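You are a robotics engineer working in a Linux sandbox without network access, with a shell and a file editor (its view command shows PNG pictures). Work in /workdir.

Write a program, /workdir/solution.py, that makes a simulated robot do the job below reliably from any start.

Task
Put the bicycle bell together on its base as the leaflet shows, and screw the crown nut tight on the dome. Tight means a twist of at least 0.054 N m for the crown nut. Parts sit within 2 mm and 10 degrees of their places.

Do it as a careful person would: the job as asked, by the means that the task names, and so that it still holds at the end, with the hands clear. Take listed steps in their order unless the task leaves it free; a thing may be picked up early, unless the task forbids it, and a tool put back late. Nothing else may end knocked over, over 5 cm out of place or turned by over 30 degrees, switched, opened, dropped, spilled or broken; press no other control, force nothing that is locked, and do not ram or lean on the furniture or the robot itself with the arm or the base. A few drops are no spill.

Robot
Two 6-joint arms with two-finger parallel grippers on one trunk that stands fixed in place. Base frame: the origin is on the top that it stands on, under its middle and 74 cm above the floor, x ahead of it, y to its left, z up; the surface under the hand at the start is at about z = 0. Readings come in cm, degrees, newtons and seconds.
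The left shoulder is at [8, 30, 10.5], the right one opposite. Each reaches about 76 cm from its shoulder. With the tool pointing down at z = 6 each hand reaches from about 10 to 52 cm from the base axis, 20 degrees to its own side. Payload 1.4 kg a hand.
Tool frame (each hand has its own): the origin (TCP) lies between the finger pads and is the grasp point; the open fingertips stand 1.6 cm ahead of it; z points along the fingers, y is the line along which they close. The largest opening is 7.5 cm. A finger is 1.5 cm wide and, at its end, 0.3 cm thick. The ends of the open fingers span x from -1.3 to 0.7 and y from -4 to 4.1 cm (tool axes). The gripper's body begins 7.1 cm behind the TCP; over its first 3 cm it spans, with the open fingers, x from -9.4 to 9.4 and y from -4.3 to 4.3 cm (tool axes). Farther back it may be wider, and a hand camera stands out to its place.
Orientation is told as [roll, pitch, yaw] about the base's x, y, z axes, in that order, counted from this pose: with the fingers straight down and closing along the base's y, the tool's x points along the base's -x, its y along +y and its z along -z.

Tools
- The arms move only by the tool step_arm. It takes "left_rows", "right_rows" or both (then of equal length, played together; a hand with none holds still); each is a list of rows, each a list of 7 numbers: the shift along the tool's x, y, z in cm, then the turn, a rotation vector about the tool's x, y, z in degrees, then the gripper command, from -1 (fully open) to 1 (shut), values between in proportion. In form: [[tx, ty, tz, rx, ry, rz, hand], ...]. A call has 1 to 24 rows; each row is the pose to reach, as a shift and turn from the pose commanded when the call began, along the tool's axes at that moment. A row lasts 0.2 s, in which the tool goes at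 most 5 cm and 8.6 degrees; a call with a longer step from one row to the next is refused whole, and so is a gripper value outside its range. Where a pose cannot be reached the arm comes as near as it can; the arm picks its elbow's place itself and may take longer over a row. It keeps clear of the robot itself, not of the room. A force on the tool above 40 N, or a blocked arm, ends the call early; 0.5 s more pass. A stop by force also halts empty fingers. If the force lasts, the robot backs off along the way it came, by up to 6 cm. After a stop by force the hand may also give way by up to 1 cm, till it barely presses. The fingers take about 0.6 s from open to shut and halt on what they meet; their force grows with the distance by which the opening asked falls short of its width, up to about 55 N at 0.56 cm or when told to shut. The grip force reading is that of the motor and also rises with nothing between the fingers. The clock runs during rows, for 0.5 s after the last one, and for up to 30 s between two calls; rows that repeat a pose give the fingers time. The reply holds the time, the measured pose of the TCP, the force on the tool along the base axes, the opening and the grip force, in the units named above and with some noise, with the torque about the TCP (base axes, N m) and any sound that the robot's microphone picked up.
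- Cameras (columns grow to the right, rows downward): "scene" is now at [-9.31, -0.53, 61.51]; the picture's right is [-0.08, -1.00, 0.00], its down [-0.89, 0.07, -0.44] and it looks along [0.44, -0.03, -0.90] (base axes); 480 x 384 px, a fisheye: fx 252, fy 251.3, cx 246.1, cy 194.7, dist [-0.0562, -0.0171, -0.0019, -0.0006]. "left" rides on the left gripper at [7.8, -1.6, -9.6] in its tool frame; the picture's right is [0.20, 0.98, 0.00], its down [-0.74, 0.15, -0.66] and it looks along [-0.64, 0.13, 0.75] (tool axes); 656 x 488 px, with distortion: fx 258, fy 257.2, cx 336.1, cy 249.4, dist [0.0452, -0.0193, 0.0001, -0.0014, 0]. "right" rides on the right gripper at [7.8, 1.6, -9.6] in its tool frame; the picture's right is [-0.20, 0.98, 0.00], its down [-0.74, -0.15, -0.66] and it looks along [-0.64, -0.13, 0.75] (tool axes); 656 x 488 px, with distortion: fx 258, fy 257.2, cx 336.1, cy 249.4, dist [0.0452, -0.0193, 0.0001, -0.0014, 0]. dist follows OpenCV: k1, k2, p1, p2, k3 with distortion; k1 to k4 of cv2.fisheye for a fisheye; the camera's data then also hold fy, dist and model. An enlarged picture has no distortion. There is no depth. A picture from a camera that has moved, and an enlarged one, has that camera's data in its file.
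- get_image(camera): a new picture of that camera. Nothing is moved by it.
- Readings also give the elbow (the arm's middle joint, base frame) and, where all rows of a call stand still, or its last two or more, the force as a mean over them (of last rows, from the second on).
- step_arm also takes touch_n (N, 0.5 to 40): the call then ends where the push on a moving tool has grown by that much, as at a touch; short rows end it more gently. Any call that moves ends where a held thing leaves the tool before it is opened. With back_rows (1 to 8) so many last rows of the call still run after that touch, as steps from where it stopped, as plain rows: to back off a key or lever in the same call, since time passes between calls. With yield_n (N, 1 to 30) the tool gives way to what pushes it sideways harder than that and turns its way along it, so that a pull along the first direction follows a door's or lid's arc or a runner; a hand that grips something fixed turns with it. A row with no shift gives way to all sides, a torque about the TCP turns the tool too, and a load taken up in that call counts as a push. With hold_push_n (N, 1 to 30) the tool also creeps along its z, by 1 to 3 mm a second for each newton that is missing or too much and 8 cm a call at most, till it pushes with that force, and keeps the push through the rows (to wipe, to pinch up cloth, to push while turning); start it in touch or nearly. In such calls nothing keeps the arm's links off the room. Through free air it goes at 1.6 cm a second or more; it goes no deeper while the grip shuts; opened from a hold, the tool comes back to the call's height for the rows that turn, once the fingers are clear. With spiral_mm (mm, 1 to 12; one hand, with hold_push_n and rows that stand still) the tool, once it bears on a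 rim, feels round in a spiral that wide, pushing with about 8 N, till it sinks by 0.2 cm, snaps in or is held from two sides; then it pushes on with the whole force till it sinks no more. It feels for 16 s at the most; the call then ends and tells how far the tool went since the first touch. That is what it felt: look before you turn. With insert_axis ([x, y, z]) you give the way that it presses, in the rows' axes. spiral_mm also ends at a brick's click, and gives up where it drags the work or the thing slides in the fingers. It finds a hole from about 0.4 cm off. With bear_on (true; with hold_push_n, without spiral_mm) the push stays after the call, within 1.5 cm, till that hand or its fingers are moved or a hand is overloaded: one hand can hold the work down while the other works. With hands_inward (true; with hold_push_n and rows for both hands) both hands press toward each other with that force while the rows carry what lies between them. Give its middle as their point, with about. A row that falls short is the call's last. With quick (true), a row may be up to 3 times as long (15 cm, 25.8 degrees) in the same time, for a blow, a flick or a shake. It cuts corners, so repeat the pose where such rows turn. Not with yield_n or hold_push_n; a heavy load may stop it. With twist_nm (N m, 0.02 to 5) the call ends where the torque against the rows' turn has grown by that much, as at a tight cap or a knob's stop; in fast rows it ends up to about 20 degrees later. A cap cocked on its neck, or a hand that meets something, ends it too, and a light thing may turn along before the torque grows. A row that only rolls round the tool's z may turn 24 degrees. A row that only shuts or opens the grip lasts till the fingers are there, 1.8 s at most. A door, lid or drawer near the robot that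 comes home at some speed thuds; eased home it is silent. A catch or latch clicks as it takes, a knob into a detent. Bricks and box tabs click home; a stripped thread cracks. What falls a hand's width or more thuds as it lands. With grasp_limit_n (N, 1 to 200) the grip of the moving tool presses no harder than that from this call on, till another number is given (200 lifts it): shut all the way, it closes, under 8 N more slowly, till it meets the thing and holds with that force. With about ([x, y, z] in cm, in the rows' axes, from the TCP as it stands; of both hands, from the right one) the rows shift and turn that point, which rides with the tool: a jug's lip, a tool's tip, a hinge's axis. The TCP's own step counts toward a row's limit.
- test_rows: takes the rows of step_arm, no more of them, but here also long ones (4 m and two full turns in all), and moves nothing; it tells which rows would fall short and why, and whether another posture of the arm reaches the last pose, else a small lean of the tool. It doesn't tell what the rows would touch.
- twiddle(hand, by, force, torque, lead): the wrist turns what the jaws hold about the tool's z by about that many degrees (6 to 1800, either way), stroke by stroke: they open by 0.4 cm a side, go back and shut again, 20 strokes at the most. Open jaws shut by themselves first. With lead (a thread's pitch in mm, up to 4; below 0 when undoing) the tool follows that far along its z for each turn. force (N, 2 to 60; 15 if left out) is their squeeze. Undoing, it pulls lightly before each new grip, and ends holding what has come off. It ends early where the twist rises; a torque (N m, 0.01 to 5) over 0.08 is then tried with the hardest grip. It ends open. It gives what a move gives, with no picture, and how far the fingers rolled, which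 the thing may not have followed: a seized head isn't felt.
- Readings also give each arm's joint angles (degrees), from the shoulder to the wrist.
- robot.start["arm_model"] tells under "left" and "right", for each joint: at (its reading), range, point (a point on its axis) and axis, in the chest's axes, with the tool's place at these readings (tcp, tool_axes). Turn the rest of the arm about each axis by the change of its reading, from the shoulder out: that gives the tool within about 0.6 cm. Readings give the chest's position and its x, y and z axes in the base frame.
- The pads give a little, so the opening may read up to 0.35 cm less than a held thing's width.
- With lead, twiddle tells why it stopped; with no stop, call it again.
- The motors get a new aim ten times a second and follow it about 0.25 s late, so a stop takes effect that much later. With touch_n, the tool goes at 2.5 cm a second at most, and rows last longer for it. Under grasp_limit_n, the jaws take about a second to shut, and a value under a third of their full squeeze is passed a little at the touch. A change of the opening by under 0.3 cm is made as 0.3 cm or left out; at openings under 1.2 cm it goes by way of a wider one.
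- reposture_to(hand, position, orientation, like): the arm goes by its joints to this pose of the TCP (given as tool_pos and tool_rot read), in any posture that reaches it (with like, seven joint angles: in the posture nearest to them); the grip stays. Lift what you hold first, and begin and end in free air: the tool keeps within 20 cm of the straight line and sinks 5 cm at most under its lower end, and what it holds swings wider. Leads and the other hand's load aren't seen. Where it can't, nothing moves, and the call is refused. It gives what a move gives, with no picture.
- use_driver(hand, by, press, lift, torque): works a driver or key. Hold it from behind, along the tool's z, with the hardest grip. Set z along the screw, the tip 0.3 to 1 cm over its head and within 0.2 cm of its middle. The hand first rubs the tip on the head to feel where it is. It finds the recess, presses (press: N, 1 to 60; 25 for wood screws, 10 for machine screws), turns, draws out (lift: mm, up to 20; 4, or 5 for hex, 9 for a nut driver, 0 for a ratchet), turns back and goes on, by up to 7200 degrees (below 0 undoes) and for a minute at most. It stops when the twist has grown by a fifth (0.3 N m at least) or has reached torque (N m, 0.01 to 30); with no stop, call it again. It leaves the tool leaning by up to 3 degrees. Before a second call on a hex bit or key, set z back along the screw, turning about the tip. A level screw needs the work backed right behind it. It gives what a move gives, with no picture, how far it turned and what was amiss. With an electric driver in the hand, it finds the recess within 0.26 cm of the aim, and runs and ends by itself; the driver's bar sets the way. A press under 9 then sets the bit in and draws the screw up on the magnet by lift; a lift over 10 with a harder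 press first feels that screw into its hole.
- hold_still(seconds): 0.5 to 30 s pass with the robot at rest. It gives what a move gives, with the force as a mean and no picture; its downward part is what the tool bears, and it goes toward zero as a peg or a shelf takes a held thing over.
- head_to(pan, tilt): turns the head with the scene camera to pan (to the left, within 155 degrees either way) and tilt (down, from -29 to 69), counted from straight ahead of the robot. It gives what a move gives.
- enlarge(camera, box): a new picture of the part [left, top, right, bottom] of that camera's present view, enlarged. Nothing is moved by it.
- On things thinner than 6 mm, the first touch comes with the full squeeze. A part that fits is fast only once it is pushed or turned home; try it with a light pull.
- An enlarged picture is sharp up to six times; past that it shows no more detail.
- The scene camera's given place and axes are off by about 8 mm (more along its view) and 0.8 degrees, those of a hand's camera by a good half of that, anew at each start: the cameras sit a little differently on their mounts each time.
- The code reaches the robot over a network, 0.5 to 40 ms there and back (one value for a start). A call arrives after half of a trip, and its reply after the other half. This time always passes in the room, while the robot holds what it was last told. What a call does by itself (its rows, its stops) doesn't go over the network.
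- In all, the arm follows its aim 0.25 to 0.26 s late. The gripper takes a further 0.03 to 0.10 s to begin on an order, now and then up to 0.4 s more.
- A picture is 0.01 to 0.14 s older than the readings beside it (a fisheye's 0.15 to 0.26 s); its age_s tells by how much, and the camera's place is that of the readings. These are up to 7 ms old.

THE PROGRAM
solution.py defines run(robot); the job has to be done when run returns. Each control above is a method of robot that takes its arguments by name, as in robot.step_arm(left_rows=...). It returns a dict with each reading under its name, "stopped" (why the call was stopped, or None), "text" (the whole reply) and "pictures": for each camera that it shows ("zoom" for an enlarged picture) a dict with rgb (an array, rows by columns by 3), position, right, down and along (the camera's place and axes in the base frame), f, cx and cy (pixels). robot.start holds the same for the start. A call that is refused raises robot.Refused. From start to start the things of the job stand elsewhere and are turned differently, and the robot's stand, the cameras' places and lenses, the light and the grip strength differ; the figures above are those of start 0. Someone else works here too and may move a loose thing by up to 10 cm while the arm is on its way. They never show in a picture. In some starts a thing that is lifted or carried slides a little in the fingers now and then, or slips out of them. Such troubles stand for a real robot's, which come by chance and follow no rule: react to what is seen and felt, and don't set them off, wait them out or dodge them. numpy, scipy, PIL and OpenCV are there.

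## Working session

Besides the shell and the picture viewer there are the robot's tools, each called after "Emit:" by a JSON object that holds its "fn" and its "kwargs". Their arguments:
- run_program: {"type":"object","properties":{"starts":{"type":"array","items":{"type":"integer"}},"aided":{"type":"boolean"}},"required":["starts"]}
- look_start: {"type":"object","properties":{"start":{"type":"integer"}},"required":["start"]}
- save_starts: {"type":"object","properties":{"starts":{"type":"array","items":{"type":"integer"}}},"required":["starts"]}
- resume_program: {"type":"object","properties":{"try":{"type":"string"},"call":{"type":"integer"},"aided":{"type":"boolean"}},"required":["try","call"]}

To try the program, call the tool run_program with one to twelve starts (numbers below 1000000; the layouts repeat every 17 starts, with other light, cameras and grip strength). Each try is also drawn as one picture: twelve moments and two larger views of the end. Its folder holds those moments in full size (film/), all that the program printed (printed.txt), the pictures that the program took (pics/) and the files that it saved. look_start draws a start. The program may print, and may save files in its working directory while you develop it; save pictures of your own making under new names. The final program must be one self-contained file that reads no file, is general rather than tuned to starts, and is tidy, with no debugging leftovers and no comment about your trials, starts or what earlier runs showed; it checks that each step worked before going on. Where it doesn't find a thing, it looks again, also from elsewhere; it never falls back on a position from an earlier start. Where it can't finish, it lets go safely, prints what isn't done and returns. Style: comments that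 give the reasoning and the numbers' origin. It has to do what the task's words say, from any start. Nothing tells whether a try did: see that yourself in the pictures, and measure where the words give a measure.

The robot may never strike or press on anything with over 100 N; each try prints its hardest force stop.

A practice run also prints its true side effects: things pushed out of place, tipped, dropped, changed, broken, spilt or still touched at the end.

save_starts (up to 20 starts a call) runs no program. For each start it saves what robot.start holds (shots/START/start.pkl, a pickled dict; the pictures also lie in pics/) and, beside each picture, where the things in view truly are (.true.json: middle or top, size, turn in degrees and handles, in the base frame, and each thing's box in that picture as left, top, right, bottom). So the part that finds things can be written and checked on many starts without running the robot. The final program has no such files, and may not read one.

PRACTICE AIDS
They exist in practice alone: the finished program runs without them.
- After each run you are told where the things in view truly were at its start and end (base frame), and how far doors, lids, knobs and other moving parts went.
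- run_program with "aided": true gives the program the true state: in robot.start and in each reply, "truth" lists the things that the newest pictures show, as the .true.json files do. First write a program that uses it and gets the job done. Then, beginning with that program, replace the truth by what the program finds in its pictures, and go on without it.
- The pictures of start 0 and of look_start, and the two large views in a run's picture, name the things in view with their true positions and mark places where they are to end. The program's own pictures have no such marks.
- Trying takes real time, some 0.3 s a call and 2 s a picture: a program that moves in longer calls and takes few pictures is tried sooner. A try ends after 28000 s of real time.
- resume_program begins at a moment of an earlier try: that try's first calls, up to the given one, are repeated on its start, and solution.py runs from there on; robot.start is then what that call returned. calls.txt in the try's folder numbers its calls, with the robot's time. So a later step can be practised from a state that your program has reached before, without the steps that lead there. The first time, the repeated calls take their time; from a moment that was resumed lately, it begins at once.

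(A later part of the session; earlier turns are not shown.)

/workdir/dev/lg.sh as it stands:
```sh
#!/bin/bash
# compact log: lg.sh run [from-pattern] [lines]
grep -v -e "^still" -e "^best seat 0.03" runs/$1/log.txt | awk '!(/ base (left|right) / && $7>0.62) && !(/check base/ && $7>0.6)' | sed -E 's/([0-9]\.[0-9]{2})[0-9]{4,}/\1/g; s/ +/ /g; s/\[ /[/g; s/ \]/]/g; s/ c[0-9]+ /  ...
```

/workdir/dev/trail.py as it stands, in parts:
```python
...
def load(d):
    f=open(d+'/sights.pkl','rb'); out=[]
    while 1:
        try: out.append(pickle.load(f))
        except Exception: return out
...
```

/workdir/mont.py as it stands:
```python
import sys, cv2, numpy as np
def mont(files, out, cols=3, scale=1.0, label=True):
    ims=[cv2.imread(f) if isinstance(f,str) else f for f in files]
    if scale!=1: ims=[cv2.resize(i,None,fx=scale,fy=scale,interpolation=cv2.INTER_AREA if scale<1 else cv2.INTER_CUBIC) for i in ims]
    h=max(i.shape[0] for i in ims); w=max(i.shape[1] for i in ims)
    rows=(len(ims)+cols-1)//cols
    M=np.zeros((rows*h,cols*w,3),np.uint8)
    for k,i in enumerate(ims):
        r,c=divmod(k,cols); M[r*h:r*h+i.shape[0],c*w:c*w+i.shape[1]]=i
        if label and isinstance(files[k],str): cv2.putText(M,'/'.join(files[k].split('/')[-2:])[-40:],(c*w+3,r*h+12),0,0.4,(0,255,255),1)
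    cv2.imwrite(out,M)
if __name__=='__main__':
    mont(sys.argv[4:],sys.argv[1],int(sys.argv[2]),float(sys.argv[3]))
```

```bash
cd /workdir; cat src/35_find.py; W=170 dev/lg.sh 026_start146 "FINAL thumb" 200 | grep -v -e "^oracle" -e "scan bell" -e "^lag" | head -100
```

```text
# ----------------------------------------------------------------------------------------------
# Finding a part in a picture: colour says where to look, edges say what lies there and how.
# ----------------------------------------------------------------------------------------------

FOUND = 0.45  # in close-ups, a part that is there scores 0.65 and more, and other things below 0.3


def colour_cast(picture, board):
    """What light and camera add to the colours, judged by the board's."""
    grid = np.array(list(product(np.linspace(-1, 1, 21), repeat=2))) * BOARD_HALF
    pixels = picture.pixels(apply(board, at_height(grid, BOARD_TOP)))
    tones = np.log(picture.read(pixels) + 8.0)
    casts = tones[:, ::2] - tones[:, 1:2] - WOOD
    casts = casts[picture.inside(pixels) & (norm(casts, axis=1) < 0.17)]
    return np.median(casts, 0) if len(casts) > 20 else np.zeros(2)


def tinted(picture, colour, girth):
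    """The picture shrunk until `girth` cm make 8 pixels, as 1 where it has that colour; and how far it was shrunk."""
    middle = picture.ground(np.array([picture.width, picture.height]) / 2, 1.0)
    shrink = max(1.0, girth * picture.f[0] / apply(inv(picture.camera), middle)[2] / 8)
    tones = np.log(cv2.resize(picture.rgb, None, fx=1 / shrink, fy=1 / shrink, interpolation=cv2.INTER_AREA) + 8.0)
    # A median follows the step between table and board, and passes over what is as small as the thing sought.
    light = tones.mean(2) - cv2.medianBlur(np.uint8(40 * tones.mean(2)), 19) / 40
    tints = np.dstack([tones[..., ::2] - tones[..., 1:2] - picture.cast, light])
    return ((tints > colour[0]) & (tints < colour[1])).all(2).astype(np.float32), shrink


def silhouette(picture, solid):
    corners = apply(inv(picture.camera), solid.triangles)
    facing = (np.cross(corners[:, 1], corners[:, 2]) * corners[:, 0]).sum(1) < 0
    corners = picture.project(corners[facing & (corners[..., 2].min(1) > 1)])
    corners = corners[(corners.max(1) > 0).all(1) & (corners.min(1) < (picture.width, picture.height)).all(1)]
    mask = np.zeros(picture.rgb.shape[:2], np.float32)
    for triangle in corners.astype(np.int32):
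        cv2.fillConvexPoly(mask, triangle, 1)
    return cv2.dilate(mask, np.ones((7, 7), np.uint8))


def patches(picture, colour, girth, screens=None):
    """Where patches of that colour and about that many cm across stand out: (clearness, pixel), the clearest first."""
    mask, shrink = tinted(picture, colour, girth)
    if screens is not None:
        mask *= 1 - cv2.resize(silhouette(picture, screens), mask.shape[::-1], interpolation=cv2.INTER_AREA)
    near, far = (cv2.GaussianBlur(mask, (0, 0), blur, borderType=cv2.BORDER_REPLICATE) for blur in (2.5, 6.0))
    score = near - 1.3 * far
    rows, columns = np.nonzero((score >= maximum_filter(score, 9)) & (score > 0.04))
    return sorted(zip(score[rows, columns], (np.c_[columns, rows] + 0.5) * shrink), key=lambda patch: -patch[0])


def judge(pictures, part, fit, screens):
    """Scores a fit by the edges that it explains, less those it doesn't, and by the part's colour.

    A part that is there scores 0.6 to 1.5. Parts mostly lie upright, which settles close calls.
    """
    for picture in pictures:
        dots = apply(fit.T, part.dots[::3])
        pixels = picture.pixels(dots)
        pixels = pixels[picture.inside(pixels) & in_sight(picture.camera, dots, screens)]
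        mask, shrink = tinted(picture, part.colour, part.girth)
        colour = picture.read((pixels + 0.5) / shrink - 0.5, mask).mean() if len(pixels) else 0.0
        # Asked for that many points, visible_edges gives one every 2 pixels.
        length = 2 * len(visible_edges(picture, part.solid, fit.T, screens, 10000)[0])
        length *= apply(inv(picture.camera), dots[0])[2] / picture.f[0]
        support = fit.support - (0.35 if tilt_of(fit.T) < 30 else 0.4)
        # Edges shorter than twice the part's size, as of a part that is mostly hidden, are borne out by chance too often.
        evidence = np.sqrt(length / part.size) * min(1.0, length / part.size / 2)
        fit.score += support * evidence * min(1.0, 0.1 + 2.5 * colour) / len(pictures)
    return fit


def identify(picture, part, point, radius, screens):
    """How the part may lie, if it rests within `radius` of a point on the floor. The likeliest fit comes first."""
    fits = []
    for rest in part.rests:
        fits += search([picture], part.solid, shifted(part.lying(rest), point), flat(radius), (0.6, 0.6, 0.6, 5, 5, 10),
                       screens, tries=2 if fits else 4, rough=True)
    return sorted((judge([picture], part, fit, screens) for fit in fits), key=lambda fit: -fit.score)


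def lean_of(part, T):
    """The turn, in the room's axes, that would lay the part on the nearest of its resting faces."""
    ups = np.concatenate([part.spins[:, :3, :3] @ rest for rest in part.rests]) @ T[:3, :3].T
    return turn_between(ups[ups[:, 2].argmax()], UP)


def ribs_show(picture, T):
    """From 0.2 to 1, how plainly the spring's turns show. A shadow along an edge has its shape and colour, but no ribs."""
    facing = bearing(apply(inv(T), picture.camera[:3, 3])[1:] - (0, COIL_RADIUS))
    lines = [[(x * COIL_PITCH, *across) for x in np.arange(-4, 4, 1 / 6)]
             for across in circle(COIL_RADIUS, (0, COIL_RADIUS), 3, (facing - 30, facing + 30))]
    power = np.abs(np.fft.rfft(picture.read(picture.pixels(apply(T, lines))).mean(-1))) ** 2
    note("ribs", power[:, 7:10].sum() / (power[:, 3:].sum() + 1e-6))
    # Eight turns were sampled. Mere grain has up to 1/4 of its power near their frequency; ribs have over 1/2.
    return np.clip(4 * power[:, 7:10].sum() / (power[:, 3:].sum() + 1e-6) - 1, 0.2, 1)


def holes_show(picture, part, T, screens):
    """From 0.6 to 1.4, how well the holes are where pose T has them. Little else tells gear and nut from upside down."""
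    fit = refine([picture], part.solid.markings(), T, (0.01,) * 6, screens, reaches=(3,))
    return 0.6 + 0.8 * fit.support if fit.count else 1.0


def polish(picture, part, fit, screens, room):
    """Finds out, in a close-up, whether the part lies flat or leans on something, such as the board's edge."""
    middle, eye = apply(fit.T, part.middle), picture.camera[:3, 3]
    flat_down = swung(fit.T, middle, lean_of(part, fit.T))
    depths = [shifted(flat_down, unit(eye - middle) * nearer) for nearer in (0, 0.7, -0.7)]
    best = search([picture], part.solid, depths, flat(0.5), (0.6, 0.6, 0.6, 0.1, 0.1, 8), screens, tries=3)[0]
    leanings = room.leanings(part, room.grounded(part, flat_down, eye))
    if best.support < 0.7 or len(leanings) > 1:
        turns = np.concatenate([circle(8 * k, n=6 * k) for k in (1, 2, 3, 4)])
        guesses = [swung(T, apply(T, part.middle), (*turn, yaw))
                   for T, turn, yaw in product(depths[:2], turns, (0,) if part.round else (-7, 0, 7))]

        def merit(fit):
            # Three more degrees of freedom gain about 0.03 by chance. A lean that nothing known explains counts less.
            odd = norm(leanings + lean_of(part, fit.T), axis=1).min()
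            return fit.support - min(0.03 + 0.004 * odd, 0.1) * (fit is not best)
        best = max([best, *search([picture], part.solid, guesses, flat(0.7), (0.6, 0.6, 0.6, 10, 10, 10), screens, tries=15)],
                   key=merit)
    judge([picture], part, best, screens)
    best.score *= ribs_show(picture, best.T) if part.colour is BLACK else holes_show(picture, part, best.T, screens)
    return best


def scrutinise(picture, part, point, radius, screens, room):
    """The likeliest fit of the part in a close-up, within `radius` of a point on the floor."""
    fits = identify(picture, part, point, radius, screens)
    fits = [polish(picture, part, fit, screens, room) for fit in fits[:4] if fit.score > fits[0].score - 0.5]
    best = max(fits, key=lambda fit: fit.score)
    if part.round and not part.two_faced and best.score > 0.2:
        # Upside down it has nearly the same outline.
        over = polish(picture, part, Fit(turned(best.T, part.middle, (180, 0, 0))), screens, room)
        best = max(best, over, key=lambda fit: fit.score)
    return best
FINAL thumb lever [-0.02 -0.01 -0. -0.08 -0.07 -0.31] 0.79
#62 t158 inspect lever spring 0.13 t96 sup 0.75 n 339 [0.04 -0.94 2.06 95.88 -56.4 -86.59]
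#63 t178 inspect lever spring 0.00 t89 sup 0.52 n 259 [-1.58 -2.29 -0.03 84.53 66.08 100.68]
#64 t188 inspect lever spring -0.01 t0 sup 0.13 n 325 [-1.06 -0.36 -0.75 0. -0. 40.57]
#66 t205 inspect lever spring 0.01 t91 sup 0.64 n 101 [0.05 -1.05 0.07 102.23 34.61 95.27]
#68 t224 inspect lever spring 0.13 t148 sup 0.80 n 195 [1.64 1.35 0.98 101.02 -116.52 -30.26]
#70 t239 inspect lever spring 0.18 t97 sup 0.72 n 247 [2.91 -1.59 -0.67 51.44 86.28 44.96]
#72 t255 inspect lever spring 0.01 t151 sup 0.99 n 40 [-3.19 0.35 -0.32 106.23 107.57 0.43]
#74 t276 inspect lever spring 0.02 t128 sup 0.66 n 291 [-3.75 0.84 0.8 97.34 -95.52 -47.66]
#76 t291 inspect lever spring 0.01 t21 sup 0.76 n 34 [-2.25 1.28 0.55 14.86 19.56 104.45]
#79 t318 inspect lever spring 0.12 t126 sup 0.71 n 327 [-0.92 -2.57 2.29 90.89 -99.03 -48.64]
#80 t327 inspect lever spring 0.01 t131 sup 0.59 n 339 [-0.74 0.29 0.42 131.01 1.23 -0.77]
#82 t350 inspect lever spring 0.51 t25 sup 0.63 n 307 [-0.59 -0.18 0.62 32.25 8.75 148.55]
#83 t371 inspect lever spring 0.05 t27 sup 0.48 n 313 [0. -0.71 0.12 36.37 10.72 156.49]
TROUBLE lever spring no hand can take the lever spring as it lies
#86 t397 inspect lever spring 0.40 t75 sup 0.60 n 364 [-0.27 0.34 0.65 44.83 77.13 104.2]
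#88 t411 inspect lever spring 0.89 t24 sup 0.78 n 351 [-0.52 -0.57 0.67 30.87 8.6 146.07]
TROUBLE lever spring no hand can take the lever spring as it lies
#91 t433 inspect lever spring 0.59 t137 sup 0.67 n 370 [-0.12 -0.24 1.02 -53.24 -146.44 -58.68]
PLAN lever spring right m-10.27 sl0.08 pl0.4 [38.81 -17.84 0.86] t137 [22. -8. -54.] TURN [-0.41 -0.03 0.44]
#92 t454 part lever spring sup 0.51 n 312 [-0.52 -0.28 -0.01 6.93 8.52 8.62]
#93 t457 part lever spring sup 0.54 n 267 [-0.22 0.16 0.29 -1.95 10.39 5.36]
#94 t459 part lever spring sup 0.56 n 183 [-0.18 -0.22 -0.16 6.06 -1.56 13.31]
#95 t464 part lever spring sup 0.50 n 184 [0.32 -0.18 -0.08 -1.59 -0.55 2.81]
#96 t470 part lever spring sup 0.54 n 276 [-0.17 0.34 0.29 -11.49 1.37 -9.57]
#97 t471 part lever spring sup 0.60 n 280 [0.34 -0.3 0.35 2.47 -0.45 0.61]
#98 t477 part lever spring sup 0.59 n 213 [0.23 0.13 0.14 -0.08 0.91 0.59]
#99 t483 part lever spring sup 0.57 n 103 [-1.24 -0.14 -0.27 -1.34 0.61 -0.2]
#100 t489 part lever spring sup 0.67 n 56 [-0.52 -0.24 -0.31 -6.89 9.71 -1.14]
#101 t495 part lever spring sup 0.77 n 45 [0.17 -0.15 -0.27 -3.25 10.26 -1.51]
TROUBLE lever spring the fingers don't get around the lever spring
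#103 t501 scan lever spring 0.70 sup 0.70 n 118 [11.3 -10.3 -7.13 1.39 -4.19 117.73]
#104 t512 inspect lever spring 0.66 t0 sup 0.67 n 346 [-0.08 -0.22 0.23 0.01 -0. 118.9]
PLAN lever spring right m1.23 sl0.0 pl0.9 [39.48 -17.76 0.02] t0 [0. 10. 119.] TURN [-0.03 0. 0.12]
#105 t524 part lever spring sup 0.75 n 350 [0.16 0.09 0.26 -0.01 -0. -0.06]
#106 t525 part lever spring sup 0.77 n 346 [0.03 -0. -0.01 -1.14 1.18 -0.02]
#107 t531 part lever spring sup 0.69 n 318 [-0.01 0.22 -0.08 3.97 -1.77 -0.15]
#108 t537 part lever spring sup 0.72 n 313 [-0.03 0.03 0.01 -0.83 1.63 -0.04]
#109 t542 part lever spring sup 0.67 n 312 [-0.05 0.01 0.12 0. -0.02 -0.05]
#110 t548 part lever spring sup 0.69 n 316 [0.01 -0.02 0. 0.01 -0.02 -0.07]
#111 t554 part lever spring sup 0.73 n 324 [-0.06 -0.01 -0.06 -0.02 0.02 0.12]
#112 t560 part lever spring sup 0.75 n 324 [-0.04 0.03 0.06 -2.35 1.33 -0.05]
#113 t566 part lever spring sup 0.73 n 332 [0.09 -0.02 -0.05 1.45 -0.77 -0.04]
#114 t572 part lever spring sup 0.67 n 327 [0.04 -0.01 0.14 0.01 -0.03 0.01]
TROUBLE lever spring the fingers don't get around the lever spring
#116 t588 inspect lever spring 0.73 t0 sup 0.73 n 311 [0.19 0.37 0.16 0.07 -0.05 118.77]
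PLAN lever spring right m0.23 sl0.0 pl0.9 [39.41 -18.13 0.02] t0 [-0. 10. 119.] TURN [-0.03 0. 0.12]
#117 t611 part lever spring sup 0.76 n 346 [0.34 -0.14 0.37 -0.01 0.01 -0.05]
#118 t612 part lever spring sup 0.76 n 345 [0.19 0.02 -0.09 -1.26 1.38 0.1]
#119 t614 part lever spring sup 0.75 n 346 [-0.02 -0.04 0.01 -0. 0. 0.16]
#120 t619 part lever spring sup 0.75 n 322 [-0.01 0.16 -0.13 1.89 -0.89 -0.19]
#121 t625 part lever spring sup 0.66 n 323 [-0.12 0.07 0.09 0.01 0. -0.12]
#122 t631 part lever spring sup 0.69 n 326 [0.02 -0.01 0.02 0.01 0. 0.03]
#123 t637 part lever spring sup 0.68 n 327 [-0.05 0.04 0.06 -0. 0.03 -0.09]
#124 t643 part lever spring sup 0.67 n 345 [0.03 -0.01 -0.03 0. 0.01 0.02]
#125 t649 part lever spring sup 0.68 n 345 [0.08 -0.02 -0.05 -0. 0.01 0.11]
#126 t654 part lever spring sup 0.70 n 344 [0.05 -0.01 0.02 -0. 0.01 -0.02]
grasped 0.53 0.58 [0.13 -0.14 0.06 -0.81 0. -0.09]
lay down lever spring [17.89 12.03 1.88] 0.0
#128 t690 inspect lever spring 0.76 t0 sup 0.71 n 355 [-0.1 0.27 -0.06 -0.03 -0.01 159.98]
PLAN lever spring left m1.89 sl0.0 pl0.9 [17.81 12.3 0.02] t0 [-11. -0. -20.] [-11. 0. 9.] [0. -0.02 0.18]
#129 t704 part lever spring sup 0.76 n 338 [-0.09 0.04 0.1 -0. 0.03 0.27]
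#130 t706 part lever spring sup 0.72 n 331 [-0.06 -0.02 0.04 0. 0.03 -0.14]
#131 t712 part lever spring sup 0.70 n 330 [-0.07 -0.04 -0.06 -0.01 0.05 -0.18]
#132 t717 part lever spring sup 0.72 n 328 [-0.03 -0.04 -0.01 0. 0.06 -0.11]
grasped 0.56 0.58 [0. -0.52 0.03 -1.69 -0.26 0.04]
stand by right 3.74 32.82
#135 t729 watch lever spring sup 0.48 n 388 [0.26 0.06 0.19 0.48 5.16 0.27]
#136 t729 watch lever spring sup 0.56 n 307 [0.88 0.05 0.01 -2.94 7.52 0.18]
 at [-1.23 -0.39 -3.43] 7.42 in hand [0.88 0.05 0.01 -2.94 7.52 0.18] lag [0.07 0.09 -0.06] [-1.3 0.8 -0.4] 0.56
#139 t733 watch lever spring sup 0.51 n 342 [-0.05 0.02 0.09 2.5 -2.68 1.54]
#140 t733 watch lever spring sup 0.54 n 307 [-0.07 -0.04 0.15 -18.53 -2.28 -1.14]
 at [0.1 -0.05 -3.56] 5.73 in hand [-0.18 0.01 0.16 2.45 -2.45 1.41] lag [0.08 0.14 -0.02] [1. 0.2 -0.6] 0.56
#143 t736 watch lever spring sup 0.50 n 330 [0.16 -0.01 -0.14 1.47 -1.45 2.23]
#144 t736 watch lever spring sup 0.52 n 235 [0.85 0.1 0.58 -3.25 1.91 7.39]
 at [-0.16 0.06 -1.7] 6.79 in hand [0.15 0.11 -0.09 1.33 -1.22 2.14] lag [0.06 0.07 -0.05] [-0.4 0.5 0.] 0.56
#147 t743 watch lever spring sup 0.54 n 343 [-0.06 -0.13 -0.07 -4.35 1.41 0.34]
#148 t743 watch lever spring sup 0.54 n 354 [-0.23 -0.01 0.04 -3.34 -0.36 0.58]
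 at [-0.04 0.21 -0.61] 12.69 in hand [-0.11 -0.03 -0.03 -4.42 1.58 0.25] lag [0.1 0.05 0.06] [-1.8 0.2 -0.3] 0.56
#151 t750 watch lever spring sup 0.57 n 283 [0.2 -0.09 0.01 -4.47 0.53 -0.04]
#152 t750 watch lever spring sup 0.53 n 182 [-0.11 -0.01 -0.74 11.53 -0.85 2.91]
 at [-0.21 -0. -0.67] 12.37 in hand [0.11 -0.05 0.05 -4.47 0.64 -0.15] lag [-0.01 0.12 -0.01] [0.1 0.9 0.6] 0.56
#155 t757 watch lever spring sup 0.54 n 325 [0.04 0.01 -0.03 -3.22 0.65 -0.33]
#156 t757 watch lever spring sup 0.68 n 108 [0.11 0.04 -1.01 2.06 2.88 2.25]
 at [-0.16 0.07 0.47] 6.49 in hand [0.11 0.04 -1.01 2.06 2.88 2.25] lag [-0. -0.02 -0.06] [-0.4 1. -1.7] 0.56
#159 t764 watch lever spring sup 0.42 n 423 [0.02 0. -0.03 1.11 -0.59 -0.15]
#160 t764 watch lever spring sup 0.46 n 433 [-0.65 -0.43 -0.02 3.53 12.71 -3.31]
TROUBLE lever spring the lever spring isn't in the fingers as it was
lay down lever spring [26.78 14.11 2.76] 0.0
#163 t796 inspect lever spring 0.66 t136 sup 0.73 n 361 [-0.73 -0.32 0.39 5.8 163.57 65.17]
PLAN lever spring left m-7.34 sl0.0 pl1.4 [27.3 13.75 0.54] t136 [-2. 26. 84.] TURN [0. 0.11 0.14]
#164 t817 part lever spring sup 0.78 n 369 [-0.38 -0.28 0.05 0.97 -0.28 2.1]
#165 t820 part lever spring sup 0.75 n 371 [-0.07 -0.05 -0. 0.17 -0.75 0.68]
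#166 t825 part lever spring sup 0.77 n 369 [-0.08 0.15 -0.02 0.08 0.52 -0.17]
#167 t831 part lever spring sup 0.76 n 369 [-0.02 0.04 0.01 0.15 0.18 -0.01]
#168 t837 part lever spring sup 0.78 n 369 [-0. -0. -0. -0.14 -0.16 0.11]
#169 t843 part lever spring sup 0.78 n 369 [-0.01 0.02 -0.02 -0.01 0.05 -0.05]
grasped 3.08 3.22 [0.12 -0.05 0.29 0.5 0.49 -0.39]
lay down lever spring [28.04 15.46 4.22] 53.57
#171 t872 inspect lever spring 0.01 t36 sup 0.43 n 293 [0.71 -1.84 -0.29 -26.89 35.5 119.81]
```

```bash
cd /workdir; python3 mont.py v.png 4 0.47 runs/026_start146/n{062,082,083,088,091,095,105,109,114,129,132}_0.jpg runs/026_start146/n{136_0,136_1,148_0,148_1,163_0}.jpg
```

```text
(no output)
```

View /workdir/v.png

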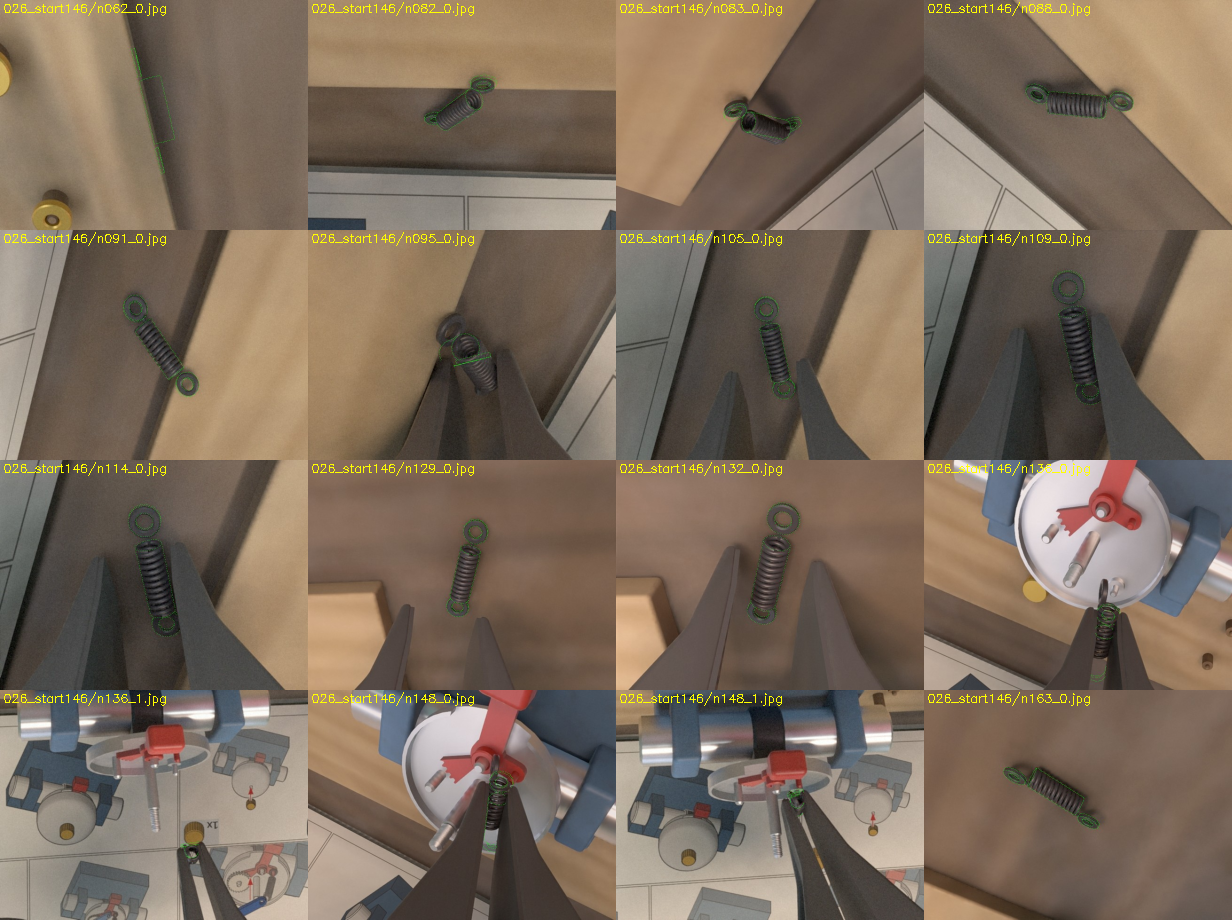

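```bash
cd /workdir; W=170 dev/lg.sh 026_start149 "FINAL rotor" 300 | grep -v -e "^oracle" -e "^lag" -e "^EARLIER" -e " watch " -e "^ at" | head -75
```

```text
FINAL rotor arm [-0.01 0.02 0.04 0.04 0.02 0.4] 0.82
#208 t540 inspect first striker ring 0.15 t90 sup 0.49 n 110 [-1.25 -0.4 0.26 62.07 75.84 69.4]
#209 t560 inspect first striker ring 0.47 t36 sup 0.59 n 291 [-0.87 -2.41 2.41 -35.73 5.54 17.8]
#210 t572 inspect first striker ring 0.07 t102 sup 0.43 n 292 [-1.83 1.24 1.35 97.78 32.39 -26.36]
PLAN first striker ring left m2.72 sl0.0 pl1.4 [43.99 5.58 2.44] t36 [-8. 25. 77.] [0. -10. -90.] [0.04 0. -0.04]
#211 t594 part first striker ring sup 0.31 n 342 [1.15 -0.04 0.89 -1.38 5.86 0.23]
TROUBLE first striker ring the first striker ring isn't where it was seen
#213 t600 scan first striker ring 0.86 sup 0.71 n 65 [11.76 10.37 -7.15 -3.71 -1.78 -2.89]
#215 t608 inspect first striker ring 0.61 t90 sup 0.68 n 145 [-0.94 -1.07 0.29 73.25 -66.94 -73.73]
TROUBLE first striker ring no hand can take the first striker ring as it lies
#218 t626 inspect first striker ring 0.49 t124 sup 0.59 n 292 [-1.62 1.69 3.09 98.03 -90.72 -52.55]
#220 t638 inspect first striker ring 0.33 t97 sup 0.60 n 291 [1.72 1.23 2.84 93.85 58.3 82.88]
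#221 t661 inspect first striker ring 0.38 t88 sup 0.55 n 280 [-0.74 -0.11 0.81 54.34 74.82 52.18]
#222 t669 base right sup 0.00 n 0 [-0.49 -0.51 0. 0. 0. 0.]
#223 t669 inspect first striker ring 0.34 t90 sup 0.58 n 139 [0.14 -0.17 0.55 70.97 -70.74 -77.35]
#225 t682 inspect first striker ring 1.45 t0 sup 0.80 n 365 [-0.07 -0.03 0.17 -0.01 0. -0.25]
PLAN first striker ring left m3.06 sl0.0 pl1.4 [26.62 -10.71 1.71] t0 [0. -0. -165.] [0. 0. 60.] [0. 0. -0.04]
#226 t704 part first striker ring sup 0.82 n 366 [-0.19 -0.02 0.1 -0. -0.01 4.96]
#227 t706 part first striker ring sup 0.84 n 363 [0.01 0.02 -0. 0. 0.01 -1.1]
#228 t711 part first striker ring sup 0.82 n 363 [0.06 0. 0.05 -0. 0.03 -0.89]
grasped 1.2 1.3 [-0.01 0.04 0.09 0.04 -0. 0.05]
TROUBLE first striker ring the left hand has no free way
lay down first striker ring [19.98 -0.02 1.75] 0.0
#230 t734 scan bell dome 0.57 sup 0.67 n 162 [5.65 -10.35 -6.13 1.58 2.86 -1.78]
#232 t741 inspect first striker ring 1.72 t0 sup 0.93 n 337 [0. -0.02 -0.17 -0.02 -0.02 2.31]
PLAN first striker ring left m2.85 sl0.0 pl1.4 [20.11 -0.12 0.04] t0 [-0. -0. 32.] [0. 0. 60.] [0. 0. 0.06]
#233 t750 part first striker ring sup 0.80 n 366 [-0.04 0.19 0.09 0.01 0.01 1.13]
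#234 t752 part first striker ring sup 0.86 n 363 [-0.1 0.02 0.01 0.01 0.01 1.02]
#235 t758 part first striker ring sup 0.90 n 363 [0.01 -0.02 -0. 0.02 0.01 1.17]
grasped 1.2 1.3 [0.02 -0.04 0.03 -0.11 -0.03 -0.23]
stand by right 3.45 33.40
FINAL first striker ring [0.05 0.01 -0.01 -1.08 2.17 0.] 0.80
#268 t824 inspect second striker ring 0.09 t95 sup 0.55 n 292 [-0.61 1.87 3.29 101.07 -48.53 -92.47]
#269 t843 inspect second striker ring 0.58 t39 sup 0.63 n 292 [-0.56 -0.34 0.73 -38.65 -0.87 -1.77]
PLAN second striker ring left m2.35 sl0.08 pl0.4 [44.44 8.1 0.4] t39 [-2. 29. 88.] [0. -10. -90.] [0.02 0. 0.06]
#270 t864 part second striker ring sup 0.37 n 350 [-0.32 0.54 -0.47 0.29 8.07 0.54]
TROUBLE second striker ring the second striker ring isn't where it was seen
#272 t870 scan second striker ring 0.87 sup 0.64 n 107 [11.74 10.4 -7.09 -2.58 8.49 7.23]
#273 t878 inspect second striker ring -0.11 t90 sup 0.36 n 292 [0.79 0.41 0.25 90.02 2.62 -6.21]
#275 t896 inspect second striker ring 0.53 t33 sup 0.61 n 291 [-0.12 -1.16 0.54 32.45 -2.98 10.18]
#277 t905 inspect second striker ring -0.03 t90 sup 0.39 n 335 [-0.6 1.55 1.09 72.14 -68.77 -75.49]
PLAN second striker ring right m2.54 sl0.0 pl1.4 [44.95 6.5 0.35] t33 [3. -22. 85.] [0. 10. -75.] [-0.04 0. -0.04]
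#278 t926 part second striker ring sup 0.28 n 369 [0.94 1.13 -0.45 3.34 0.39 4.29]
TROUBLE second striker ring the second striker ring isn't where it was seen
#280 t934 scan second striker ring 0.80 sup 0.61 n 109 [11.73 10.4 -7.07 -2.51 9.19 -3.76]
#281 t934 scan bell dome 0.61 sup 0.69 n 161 [5.73 -10.4 -6.22 1.24 0.92 -1.66]
#283 t943 inspect second striker ring 0.20 t108 sup 0.54 n 292 [-1.76 -0.14 0.61 93.72 72.93 68.11]
#284 t962 inspect second striker ring 0.31 t107 sup 0.53 n 292 [0.04 -0.41 0.87 86.33 -79.25 -64.03]
#286 t984 inspect second striker ring 0.15 t93 sup 0.47 n 292 [-1.15 -0.51 1.19 91.99 -12.98 14.52]
#287 t1004 inspect second striker ring 0.03 t0 sup 0.45 n 366 [-0.19 0.37 -1.88 -0.02 -0.02 10.77]
#289 t1015 inspect second striker ring 0.07 t40 sup 0.89 n 52 [-1.23 -0.01 -0.11 -16.68 36.42 -3.35]
#291 t1036 inspect second striker ring 0.03 t90 sup 0.99 n 27 [-0.42 -0.74 0.66 65.74 64.15 35.63]
#293 t1049 inspect second striker ring 0.03 t105 sup 0.54 n 232 [3.21 2.23 0.57 60.08 91.48 45.45]
#294 t1072 inspect second striker ring 0.07 t69 sup 0.73 n 150 [-2.65 0.01 0.28 12.67 68.12 17.71]
#296 t1085 inspect second striker ring -0.01 t90 sup 0.34 n 293 [-0.52 0.24 0.1 79.91 46.07 38.02]
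#297 t1100 base right sup 0.62 n 72 [0.02 -0.06 -0.1 -0.41 -0.73 -0.65]
#298 t1100 inspect second striker ring -0.02 t90 sup 0.29 n 293 [-1.12 -0.09 -0.06 49.58 89.63 84.34]
#300 t1119 inspect second striker ring 0.01 t90 sup 0.41 n 293 [0.55 0.77 -0.07 81.89 -48.34 -56.1]
#302 t1130 inspect second striker ring 0.02 t90 sup 0.49 n 207 [-1.92 -3.39 0.23 82.14 -47.55 -55.38]
#304 t1145 inspect second striker ring 0.07 t90 sup 1.00 n 58 [-2. 1.14 0.2 72.38 60.89 53.5]
#306 t1165 inspect second striker ring 0.70 t37 sup 0.68 n 291 [-0.28 0.04 0.82 -36.99 5.15 15.]
PLAN second striker ring left m1.06 sl0.25 pl0.4 [44.17 8.1 0.39] t37 [-31. -3. 39.] [0. -25. -90.] [0.05 0. 0.07]
#307 t1187 part second striker ring sup 0.32 n 333 [0.09 -0.47 -0.13 -5.03 1.58 0.15]
TROUBLE second striker ring the second striker ring isn't where it was seen
#309 t1193 scan second striker ring 0.89 sup 0.64 n 107 [11.73 10.41 -7.08 -3.01 8.78 -2.55]
#310 t1193 scan bell dome 0.07 sup 0.39 n 164 [5.97 -9.92 -6.05 4.31 -2.66 4.9]
#312 t1203 inspect second striker ring 0.05 t9 sup 0.37 n 356 [-1.23 -0.08 0.38 7.55 4.15 5.7]
#314 t1226 inspect second striker ring -0.11 t90 sup 0.36 n 354 [-0.74 -0.19 0.59 73.43 -66.45 -73.34]
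#316 t1240 inspect second striker ring -0.03 t0 sup 0.30 n 325 [0.54 -3.32 -1.63 -0. 0. 5.88]
#318 t1260 inspect second striker ring 0.14 t0 sup 0.99 n 24 [0.31 2.13 -0.05 -0. -0. 2.44]
#320 t1265 inspect second striker ring 0.06 t31 sup 0.66 n 209 [-0.85 0.46 0.55 -23.43 -20.8 -1.85]
#322 t1288 inspect second striker ring 0.02 t75 sup 0.48 n 259 [3.69 1.23 0.97 49.77 -62.67 -66.19]
#324 t1305 inspect second striker ring 0.03 t22 sup 0.95 n 34 [-3.24 -2.4 -0.05 16.16 -14.87 5.57]
#325 t1326 inspect second striker ring -0.09 t0 sup 0.25 n 365 [0.39 0.28 0.07 -0. 0. 5.69]
#327 t1348 inspect second striker ring 0.02 t0 sup 0.42 n 362 [0.83 0.73 -1.5 -0.02 -0. 9.82]
```

```bash
cd /workdir; python3 mont.py v.png 4 0.47 runs/026_start149/n{209,211,213,215,225,269,272,275}_0.jpg; grep -n "scan" runs/026_start149/log.txt | head -12 | cut -c1-140; python3 -c "
import json,glob
f=glob.glob('shots/13/pics/*scene*.true.json')[0]
d=json.load(open(f))
for t in (d if isinstance(d,list) else d.get('things',d)): print(str(t)[:160])"
```

```text
6:#5 t8 c5 scan thumb lever 0.98 sup 0.74 n 223 [ 6.64 13.55 -5.46 -0.72 -0.83 -0.34]
7:#6 t8 c9 scan double gear 1.23 sup 0.72 n 200 [-0.88 13.55 -5.66  0.97 -3.66  6.96]
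8:#7 t8 c10 scan keeper link 1.11 sup 0.91 n 112 [  -0.93    8.54   -5.47    1.07    4.28 -179.92]
9:#8 t8 c19 scan rotor arm 0.97 sup 0.79 n 203 [-12.76   0.3   -7.17   0.42   0.83   2.91]
10:#9 t8 c21 scan first striker ring 0.88 sup 0.64 n 107 [11.74 10.41 -7.08 -1.85  9.35 -2.17]
11:#10 t8 c23 scan second striker ring 0.86 sup 0.69 n 104 [10.64 10.3  -6.55 59.33 68.76 67.82]
12:#11 t8 c24 scan bell dome 0.64 sup 0.70 n 168 [  0.01 -11.02  -6.25  -0.41   0.76   7.13]
13:#12 t8 c26 scan crown nut 0.95 sup 0.87 n 98 [ -6.45 -13.33  -4.5  167.16  54.64   7.09]
14:#13 t8 c33 scan lever spring 1.00 sup 0.85 n 118 [-1.15 19.27 -7.19  0.08  1.01  0.97]
32:#25 t77 c37 scan bell dome 0.66 sup 0.71 n 168 [ -0.01 -11.01  -6.22  -0.02   1.3   14.98]
45:#32 t110 c48 scan thumb lever 1.00 sup 0.75 n 248 [ 4.94 12.17 -5.48  0.04 -1.09 -1.51]
97:#60 t194 c61 scan bell dome 0.60 sup 0.68 n 169 [ -0.12 -10.94  -6.09   0.31   4.14  -3.56]
{'name': 'thumb lever', 'centre': [38.7, 11.5, 2.2], 'size': [2.7, 4.6, 1.0], 'yaw': -90.0, 'tilt': 0, 'foot_top_z': [1.7, 2.7]}
{'name': 'lever spring', 'centre': [31.8, 17.2, 0.3], 'size': [3.2, 0.7, 0.6], 'yaw': 1.0, 'tilt': 0, 'foot_top_z': [0.0, 0.6]}
{'name': 'double gear', 'centre': [32.0, 11.5, 1.8], 'size': [1.8, 1.8, 0.6], 'yaw': -90.0, 'tilt': 0, 'foot_top_z': [1.5, 2.1]}
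{'name': 'rotor arm', 'centre': [20.2, -1.7, 1.0], 'size': [4.3, 1.1, 1.9], 'yaw': 3.0, 'tilt': 0, 'foot_top_z': [0.0, 1.9], 'box': [292, 282, 298, 298]}
{'name': 'bell dome', 'centre': [32.9, -13.0, 2.0], 'size': [5.8, 5.8, 2.2], 'yaw': 65.0, 'tilt': 0, 'foot_top_z': [0.9, 3.1], 'box': [331, 250, 352, 271]}
{'name': 'crown nut', 'centre': [44.0, 8.2, 0.7], 'size': [1.4, 1.4, 1.0], 'yaw': 91.0, 'tilt': 90, 'foot_top_z': [-0.1, 1.5]}
{'name': 'bell leaflet', 'centre': [58.1, -8.0, 13.3], 'size': [42.0, 19.3, 26.5], 'yaw': -88.0, 'tilt': 0, 'foot_top_z': [0.0, 26.5], 'box': [272, 115, 411, 23
{'name': 'bell base', 'centre': [33.0, -2.0, 5.7], 'size': [11.2, 7.6, 9.5], 'yaw': -90.0, 'tilt': 0, 'foot_top_z': [0.9, 10.4], 'box': [288, 231, 330, 268]}
{'name': 'bell board', 'centre': [33.0, -2.0, 1.0], 'size': [33.0, 20.0, 2.0], 'yaw': -90.0, 'tilt': 0, 'foot_top_z': [0.0, 2.0], 'box': [242, 212, 361, 302]}
```

View /workdir/v.png

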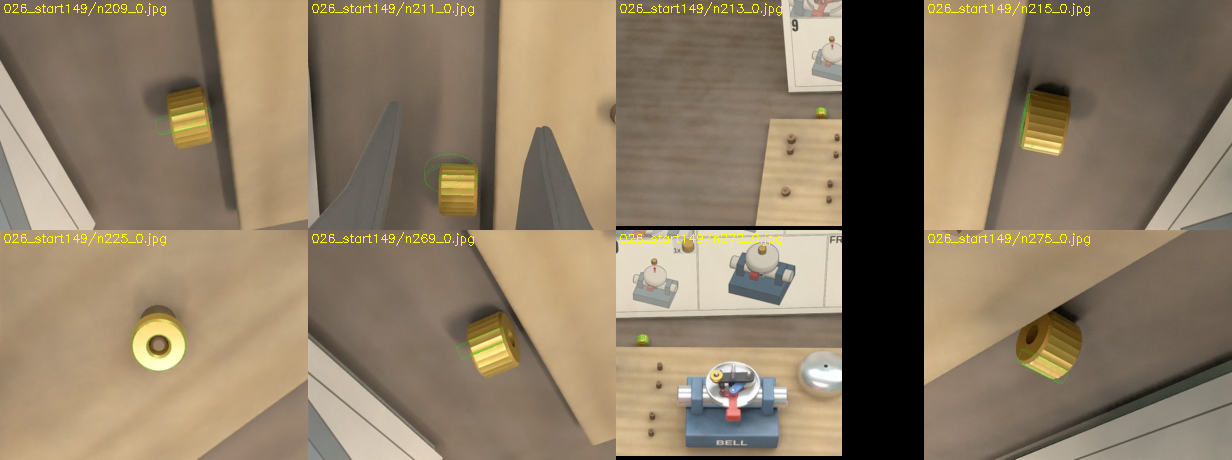

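```bash
cd /workdir; W=230 dev/lg.sh 026_start137 "PLAN double gear" 400 | grep -v -e "^oracle" -e "^lag" -e "^EARLIER" -e " watch " -e " part " | head -22; echo ......; W=230 dev/lg.sh 026_start137 "PLAN crown nut" 400 | grep -v -e "^oracle" -e "^lag" -e "^EARLIER" -e " part " | head -40
```

```text
PLAN double gear right m3.26 sl0.0 pl1.4 [27.11 6.5 1.52] t0 [0. -0. 132.] [0. 0. 97.] [0. 0. 0.25]
grasped 1.72 1.8 [0.08 0.02 -0.01 0.1 0.15 0.1]
stand by left 4.37 34.56
 at [-0.13 0.07 -3.79] 0.26 in hand [-0.01 0.02 -0.09 0.29 -0.17 0.01] lag [0.09 -0.03 0.12] [0.2 0.4 0.9] 1.72
 at [-0. 0.06 -1.95] 0.36 in hand [-0.01 0. 0.01 0.02 0.55 0.07] lag [0.1 0.03 -0.09] [0.2 0.9 0.9] 1.72
 at [0.07 -0.07 -1.04] 0.32 in hand [-0. -0.01 -0. -0.33 0.22 -0.12] lag [0.04 0.04 -0.03] [0.1 0. -0.6] 1.72
 at [-0.02 0.05 -1.04] 0.20 in hand [0. -0. -0. -0.02 -0.27 -0.06] lag [0.12 -0.01 -0.11] [0.3 0.9 0.2] 1.72
 at [0.05 0.15 -0.95] 0.34 in hand [-0. 0.01 0.01 0.13 -0.32 0.01] lag [0.03 -0.11 0.15] [1.7 2.7 6.6] 1.72
 at [0.04 0.15 -0.9] 10.23 in hand [0.07 0.01 0.04 0.28 -10.14 0.07] lag [-0.07 -0.25 0.34] [-0.3 -0.3 5.4] 1.72
stopped ['time_s: 410.4', 'right hand out of reach, approached as far as the arm can: row 17 (row 17: the arm would meet the other arm; short by 0.2 cm and 3.0 degrees)', "right joints allow a turn about the tool's z of: [0.0, -70
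TROUBLE double gear the right hand stopped short (out of reach)
#122 t429 inspect double gear 1.61 t0 sup 0.74 n 271 [0.01 0.05 -0.56 0.02 0.01 -0.11]
stand by left 2.76 34.49
#128 t459 inspect keeper link 1.83 t0 sup 0.98 n 375 [-0.04 0.01 0.11 0. 0. 0.16]
PLAN keeper link right m3.05 sl0.0 pl1.4 [27.12 1.52 1.74] t0 [0. -0. 90.] [0. 0. 49.] [0. 0. -0.04]
grasped 2.77 2.88 [-0.01 -0.08 -0.04 -0.32 0.25 0.29]
stand by left 3.51 32.71
 at [-0.01 -0.01 -3.08] 0.21 in hand [-0.02 -0.07 -0.13 0.05 0.02 0.18] lag [0.09 0.05 0.03] [-0.8 0.5 0.] 2.77
 at [-0.07 0.1 -1.36] 0.52 in hand [-0. -0.01 0. -0.62 -0.01 -0.09] lag [0.08 0.07 0.04] [0.1 -0.7 0.1] 2.77
 at [0.07 -0.02 -0.47] 0.25 in hand [-0. -0. 0.01 -0.15 -0.01 0.18] lag [0.05 0.03 0.02] [-0.3 -0.4 -0.3] 2.77
 at [-0.03 0.13 -0.38] 0.09 in hand [-0. 0. -0. 0.12 0.09 -0.07] lag [-0.01 0.1 0.03] [-0.6 0.9 0.2] 2.77
 at [0.03 -0.04 -0.51] 0.27 in hand [0. 0. 0. -0.03 -0.07 0.08] lag [0.02 0.1 0.08] [-0.6 0.5 -1.2] 2.77
......
PLAN crown nut left m2.83 sl0.0 pl1.4 [31.36 15.6 0.04] t0 [-0. -0. 5.] [0. 0. 60.] [0. 0. 0.17]
grasped 1.33 1.42 [-0. -0.07 0.02 -0.15 -0.01 -0.27]
stand by right 3.97 33.43
#318 t972 base left sup 0.60 n 75 [-0.49 -0.07 0.1 -0.31 0.19 0.15]
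#320 t972 watch crown nut sup 0.82 n 424 [0.31 -0.41 -0.1 -0.13 -0.29 -0.]
#321 t972 watch crown nut sup 0.82 n 422 [0.02 -0.02 -0.01 -0.08 0. 0.]
 at [-0.39 0.01 -1.09] 0.28 in hand [0.02 -0.02 -0.01 -0.07 0.01 0.15] lag [-0.12 -0.07 0.01] [-1.2 1.9 -0.6] 1.33
#324 t985 watch crown nut sup 0.79 n 417 [0.19 -0.13 -0.06 -0.1 -0.16 0.]
 at [-0.16 -0.04 -1.04] 0.43 in hand [0.01 -0. -0.01 -0.06 -0.04 -0.07] lag [-0.05 -0.09 -0.12] [0. 0.3 -1.1] 1.33
#327 t991 watch crown nut sup 0.72 n 421 [0.04 0.04 -0.07 0.15 0.12 -0.]
 at [0.01 -0.09 -0.61] 0.47 in hand [-0.02 0.02 0.02 0.39 0.06 0.14] lag [0.06 0.01 -0.15] [-0.2 0.5 0.5] 1.33
#330 t998 watch crown nut sup 0.65 n 426 [0.23 0.02 -0.08 0.59 0.24 -0.]
 at [-0.11 -0.19 -0.74] 0.70 in hand [0.2 0.05 -0.17 0.73 -0.26 0.3] lag [-0.11 -0.11 -0.06] [-1.6 1.5 -1.3] 1.33
#333 t1004 watch crown nut sup 0.72 n 427 [0.02 -0.14 0.01 0.16 -0.53 -0.]
 at [-0.13 0.01 -0.66] 0.68 in hand [-0.02 -0.02 -0.06 0.13 -0.63 0.12] lag [0. -0.04 -0.08] [1.4 -0.7 0.1] 1.33
#336 t1010 watch crown nut sup 0.82 n 412 [-0.07 -0.04 0.03 -1.45 -0.26 -0.]
 at [-0.06 0.05 -0.73] 1.66 in hand [-0.02 -0.04 0.16 -1.54 0.15 0.04] lag [0.11 -0.04 -0.02] [-0.3 -0.1 1.3] 1.33
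#339 t1017 watch crown nut sup 0.80 n 408 [0.02 -0.05 -0.03 -0.13 -0.08 -0.]
 at [-0.01 -0.07 -0.67] 0.31 in hand [0.01 -0.01 0.02 -0.18 0.13 0.1] lag [-0.03 -0.06 -0.07] [-0.1 -1.1 0.5] 1.33
#342 t1019 watch crown nut sup 0.67 n 423 [0.11 0.01 0.01 -0.47 0.66 0.]
 at [0.02 -0.11 -0.51] 0.82 in hand [-0.03 0.01 0.05 -0.29 0.64 -0.05] lag [-0.08 -0.04 -0.07] [0.9 -1.8 1.3] 1.33
#345 t1022 watch crown nut sup 0.72 n 405 [-0.03 0.15 0.03 -0.37 0.59 0.]
twiddled fingers rolled: 0.0; strokes: 0; stopped: the wrist has no room to roll height 0.43 113.39 1.33
TROUBLE crown nut the nut doesn't take the thread
#348 t1038 inspect crown nut 0.91 t0 sup 0.68 n 375 [-0.05 -0.04 0.14 0.06 0. 1.66]
stand by left 4.45 29.47
#351 t1054 watch crown nut sup 0.80 n 487 [0.03 0.06 -0.07 -0.11 -0.15 -0.]
PLAN crown nut right m2.93 sl0.0 pl1.4 [28.11 -6.95 10.29] t0 [-0. 0. 152.] [0. 0. -60.] [0. 0. 0.17]
stand by left 3.68 34.05
#354 t1074 watch crown nut sup 0.76 n 491 [0.05 0.01 0.02 0.33 0.39 -0.]
#357 t1077 watch crown nut sup 0.80 n 487 [-0.03 -0.01 -0.01 -0.1 -0.01 0.]
#360 t1079 watch crown nut sup 0.81 n 486 [-0.01 0. -0. 0.01 -0. -0.]
grasped 1.33 1.42 [-0.08 0.02 0. -0.37 0.15 -0.31]
#363 t1082 watch crown nut sup 0.79 n 377 [-0.07 0.02 0.02 -0.31 0. 0.]
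#364 t1082 watch crown nut sup 0.79 n 369 [-0.06 0. 0.03 -0.4 0.01 0.]
 at [0. -0.01 -0.48] 0.52 in hand [-0.06 0. 0.03 -0.36 -0.02 0.06] lag [-0.07 -0.04 0.11] [0.6 0.2 0.6] 1.33
#367 t1142 watch crown nut sup 0.79 n 486 [0.03 -0.03 -0.05 -0.31 -0.42 0.]
twiddled fingers rolled: 720.0; strokes: 5 height 0.32 61.56 4.21
#370 t1148 watch crown nut sup 0.77 n 483 [0.02 -0.01 0.01 -0.02 -0.48 -0.]
#373 t1205 watch crown nut sup 0.83 n 484 [0.03 -0.03 -0.04 -0.48 -0.35 -0.]
```

```bash
cd /workdir; W=250 dev/lg.sh 026_start147 "PLAN crown nut" 400 | grep -v -e "^lag" -e "^EARLIER" -e " part " -e " watch " -e "joint 6" | head -60
```

```text
PLAN crown nut left m2.97 sl0.0 pl1.4 [32.54 24.57 0.02] t0 [-0. -0. 4.] [0. 0. 59.] [0. 0. 0.17]
TROUBLE crown nut the crown nut isn't where it was seen
#329 t920 scan crown nut 1.49 sup 0.88 n 79 [5.41 24.71 -7.16 0.6 -0.84 3.76]
#330 t927 inspect crown nut 1.07 t0 sup 0.73 n 375 [-0.37 -0.07 0.13 0.06 0. 6.]
PLAN crown nut left m2.95 sl0.0 pl1.4 [38.42 27.32 0.02] t0 [0. 0. 6.] [0. 0. 59.] [0. 0. 0.17]
grasped 1.3 1.42 [-0. 0.04 -0.04 0.24 0.15 0.25]
stand by right 4.33 35.16
 at [0.01 0.07 -0.99] 0.29 in hand [0.04 -0. -0.16 0.01 0.25 -0.05] lag [-0.04 -0.11 -0.07] [-0.2 0.7 -1.6] 1.3
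 at [0.01 -0.04 -0.6] 0.09 in hand [0.01 0. -0.02 -0.09 -0.16 0.01] lag [0.03 -0.06 -0.09] [1.4 -0.9 0.4] 1.3
 at [-0.01 -0.02 -0.46] 0.37 in hand [-0.01 -0. -0.01 -0.19 -0.07 -0.02] lag [-0.01 -0.1 -0.12] [-0.2 0.6 -1.3] 1.3
twiddled fingers rolled: 390.0; strokes: 8 height 0.39 41.84 2.17
twiddled fingers rolled: 240.0; strokes: 8 height 0.33 62.78 2.17
twiddled fingers rolled: 310.0; strokes: 7 height 0.29 45.58 2.29
twiddled fingers rolled: 270.0; strokes: 8 height 0.23 56.69 2.17
twiddled fingers rolled: 310.0; strokes: 7 height 0.17 49.52 2.2
twiddled fingers rolled: 360.0; strokes: 8 height 0.11 42.34 2.2
twiddled fingers rolled: 330.0; strokes: 7 height 0.04 44.49 2.29
twiddled fingers rolled: 282.0; strokes: 8; stopped: the twist at the wrist rose to the torque asked for height 0.00 90.16 2.17
TROUBLE crown nut the left hand stopped short (out of reach)
#400 t1573 inspect crown nut 1.13 t0 sup 0.78 n 375 [-0.12 -0.05 0.09 0.01 -0. 0.72]
stand by left 5.04 30.48
PLAN crown nut left m2.65 sl0.0 pl1.4 [33.13 2.66 9.83] t0 [-0. -0. 61.] [0. 0. 59.] [0. 0. 0.17]
stand by right 3.81 35.17
grasped 1.33 1.42 [0. -0.03 -0. -0.2 0.05 -0.11]
 at [-0.01 -0.01 -0.01] 0.81 in hand [-0.05 -0. 0. 0.08 0.28 -0.02] lag [-0.01 -0.1 -0.02] [0.7 0.1 0.1] 1.33
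twiddled fingers rolled: 1.0; strokes: 2; stopped: the twist at the wrist rose to the torque asked for height 0.01 92.89 7.5
TROUBLE crown nut the left hand stopped short (out of reach)
#434 t1687 inspect crown nut 1.02 t0 sup 0.72 n 375 [0.02 0.12 0.06 -0.05 0. 4.59]
stand by right 6.80 30.35
PLAN crown nut left m2.64 sl0.0 pl1.4 [33.14 2.68 9.83] t0 [-0. 0. -160.] [0. 0. 59.] [0. 0. 0.17]
stand by right 4.18 35.24
grasped 1.33 1.42 [0.05 0.04 0.04 0.55 0.09 0.06]
 at [-0. 0.01 -0.02] 0.66 in hand [0.05 0.01 0.06 1.26 0.12 -0.03] lag [0.08 -0.01 0.04] [-0.2 0.5 -0.4] 1.33
twiddled fingers rolled: 7.0; strokes: 2; stopped: the twist at the wrist rose to the torque asked for height 0.01 38.22 2.2
twist 38 0.13 0.01 33.45
FINAL crown nut [0. 0. 0.01 0.06 -0.45 -0.] 0.81
```

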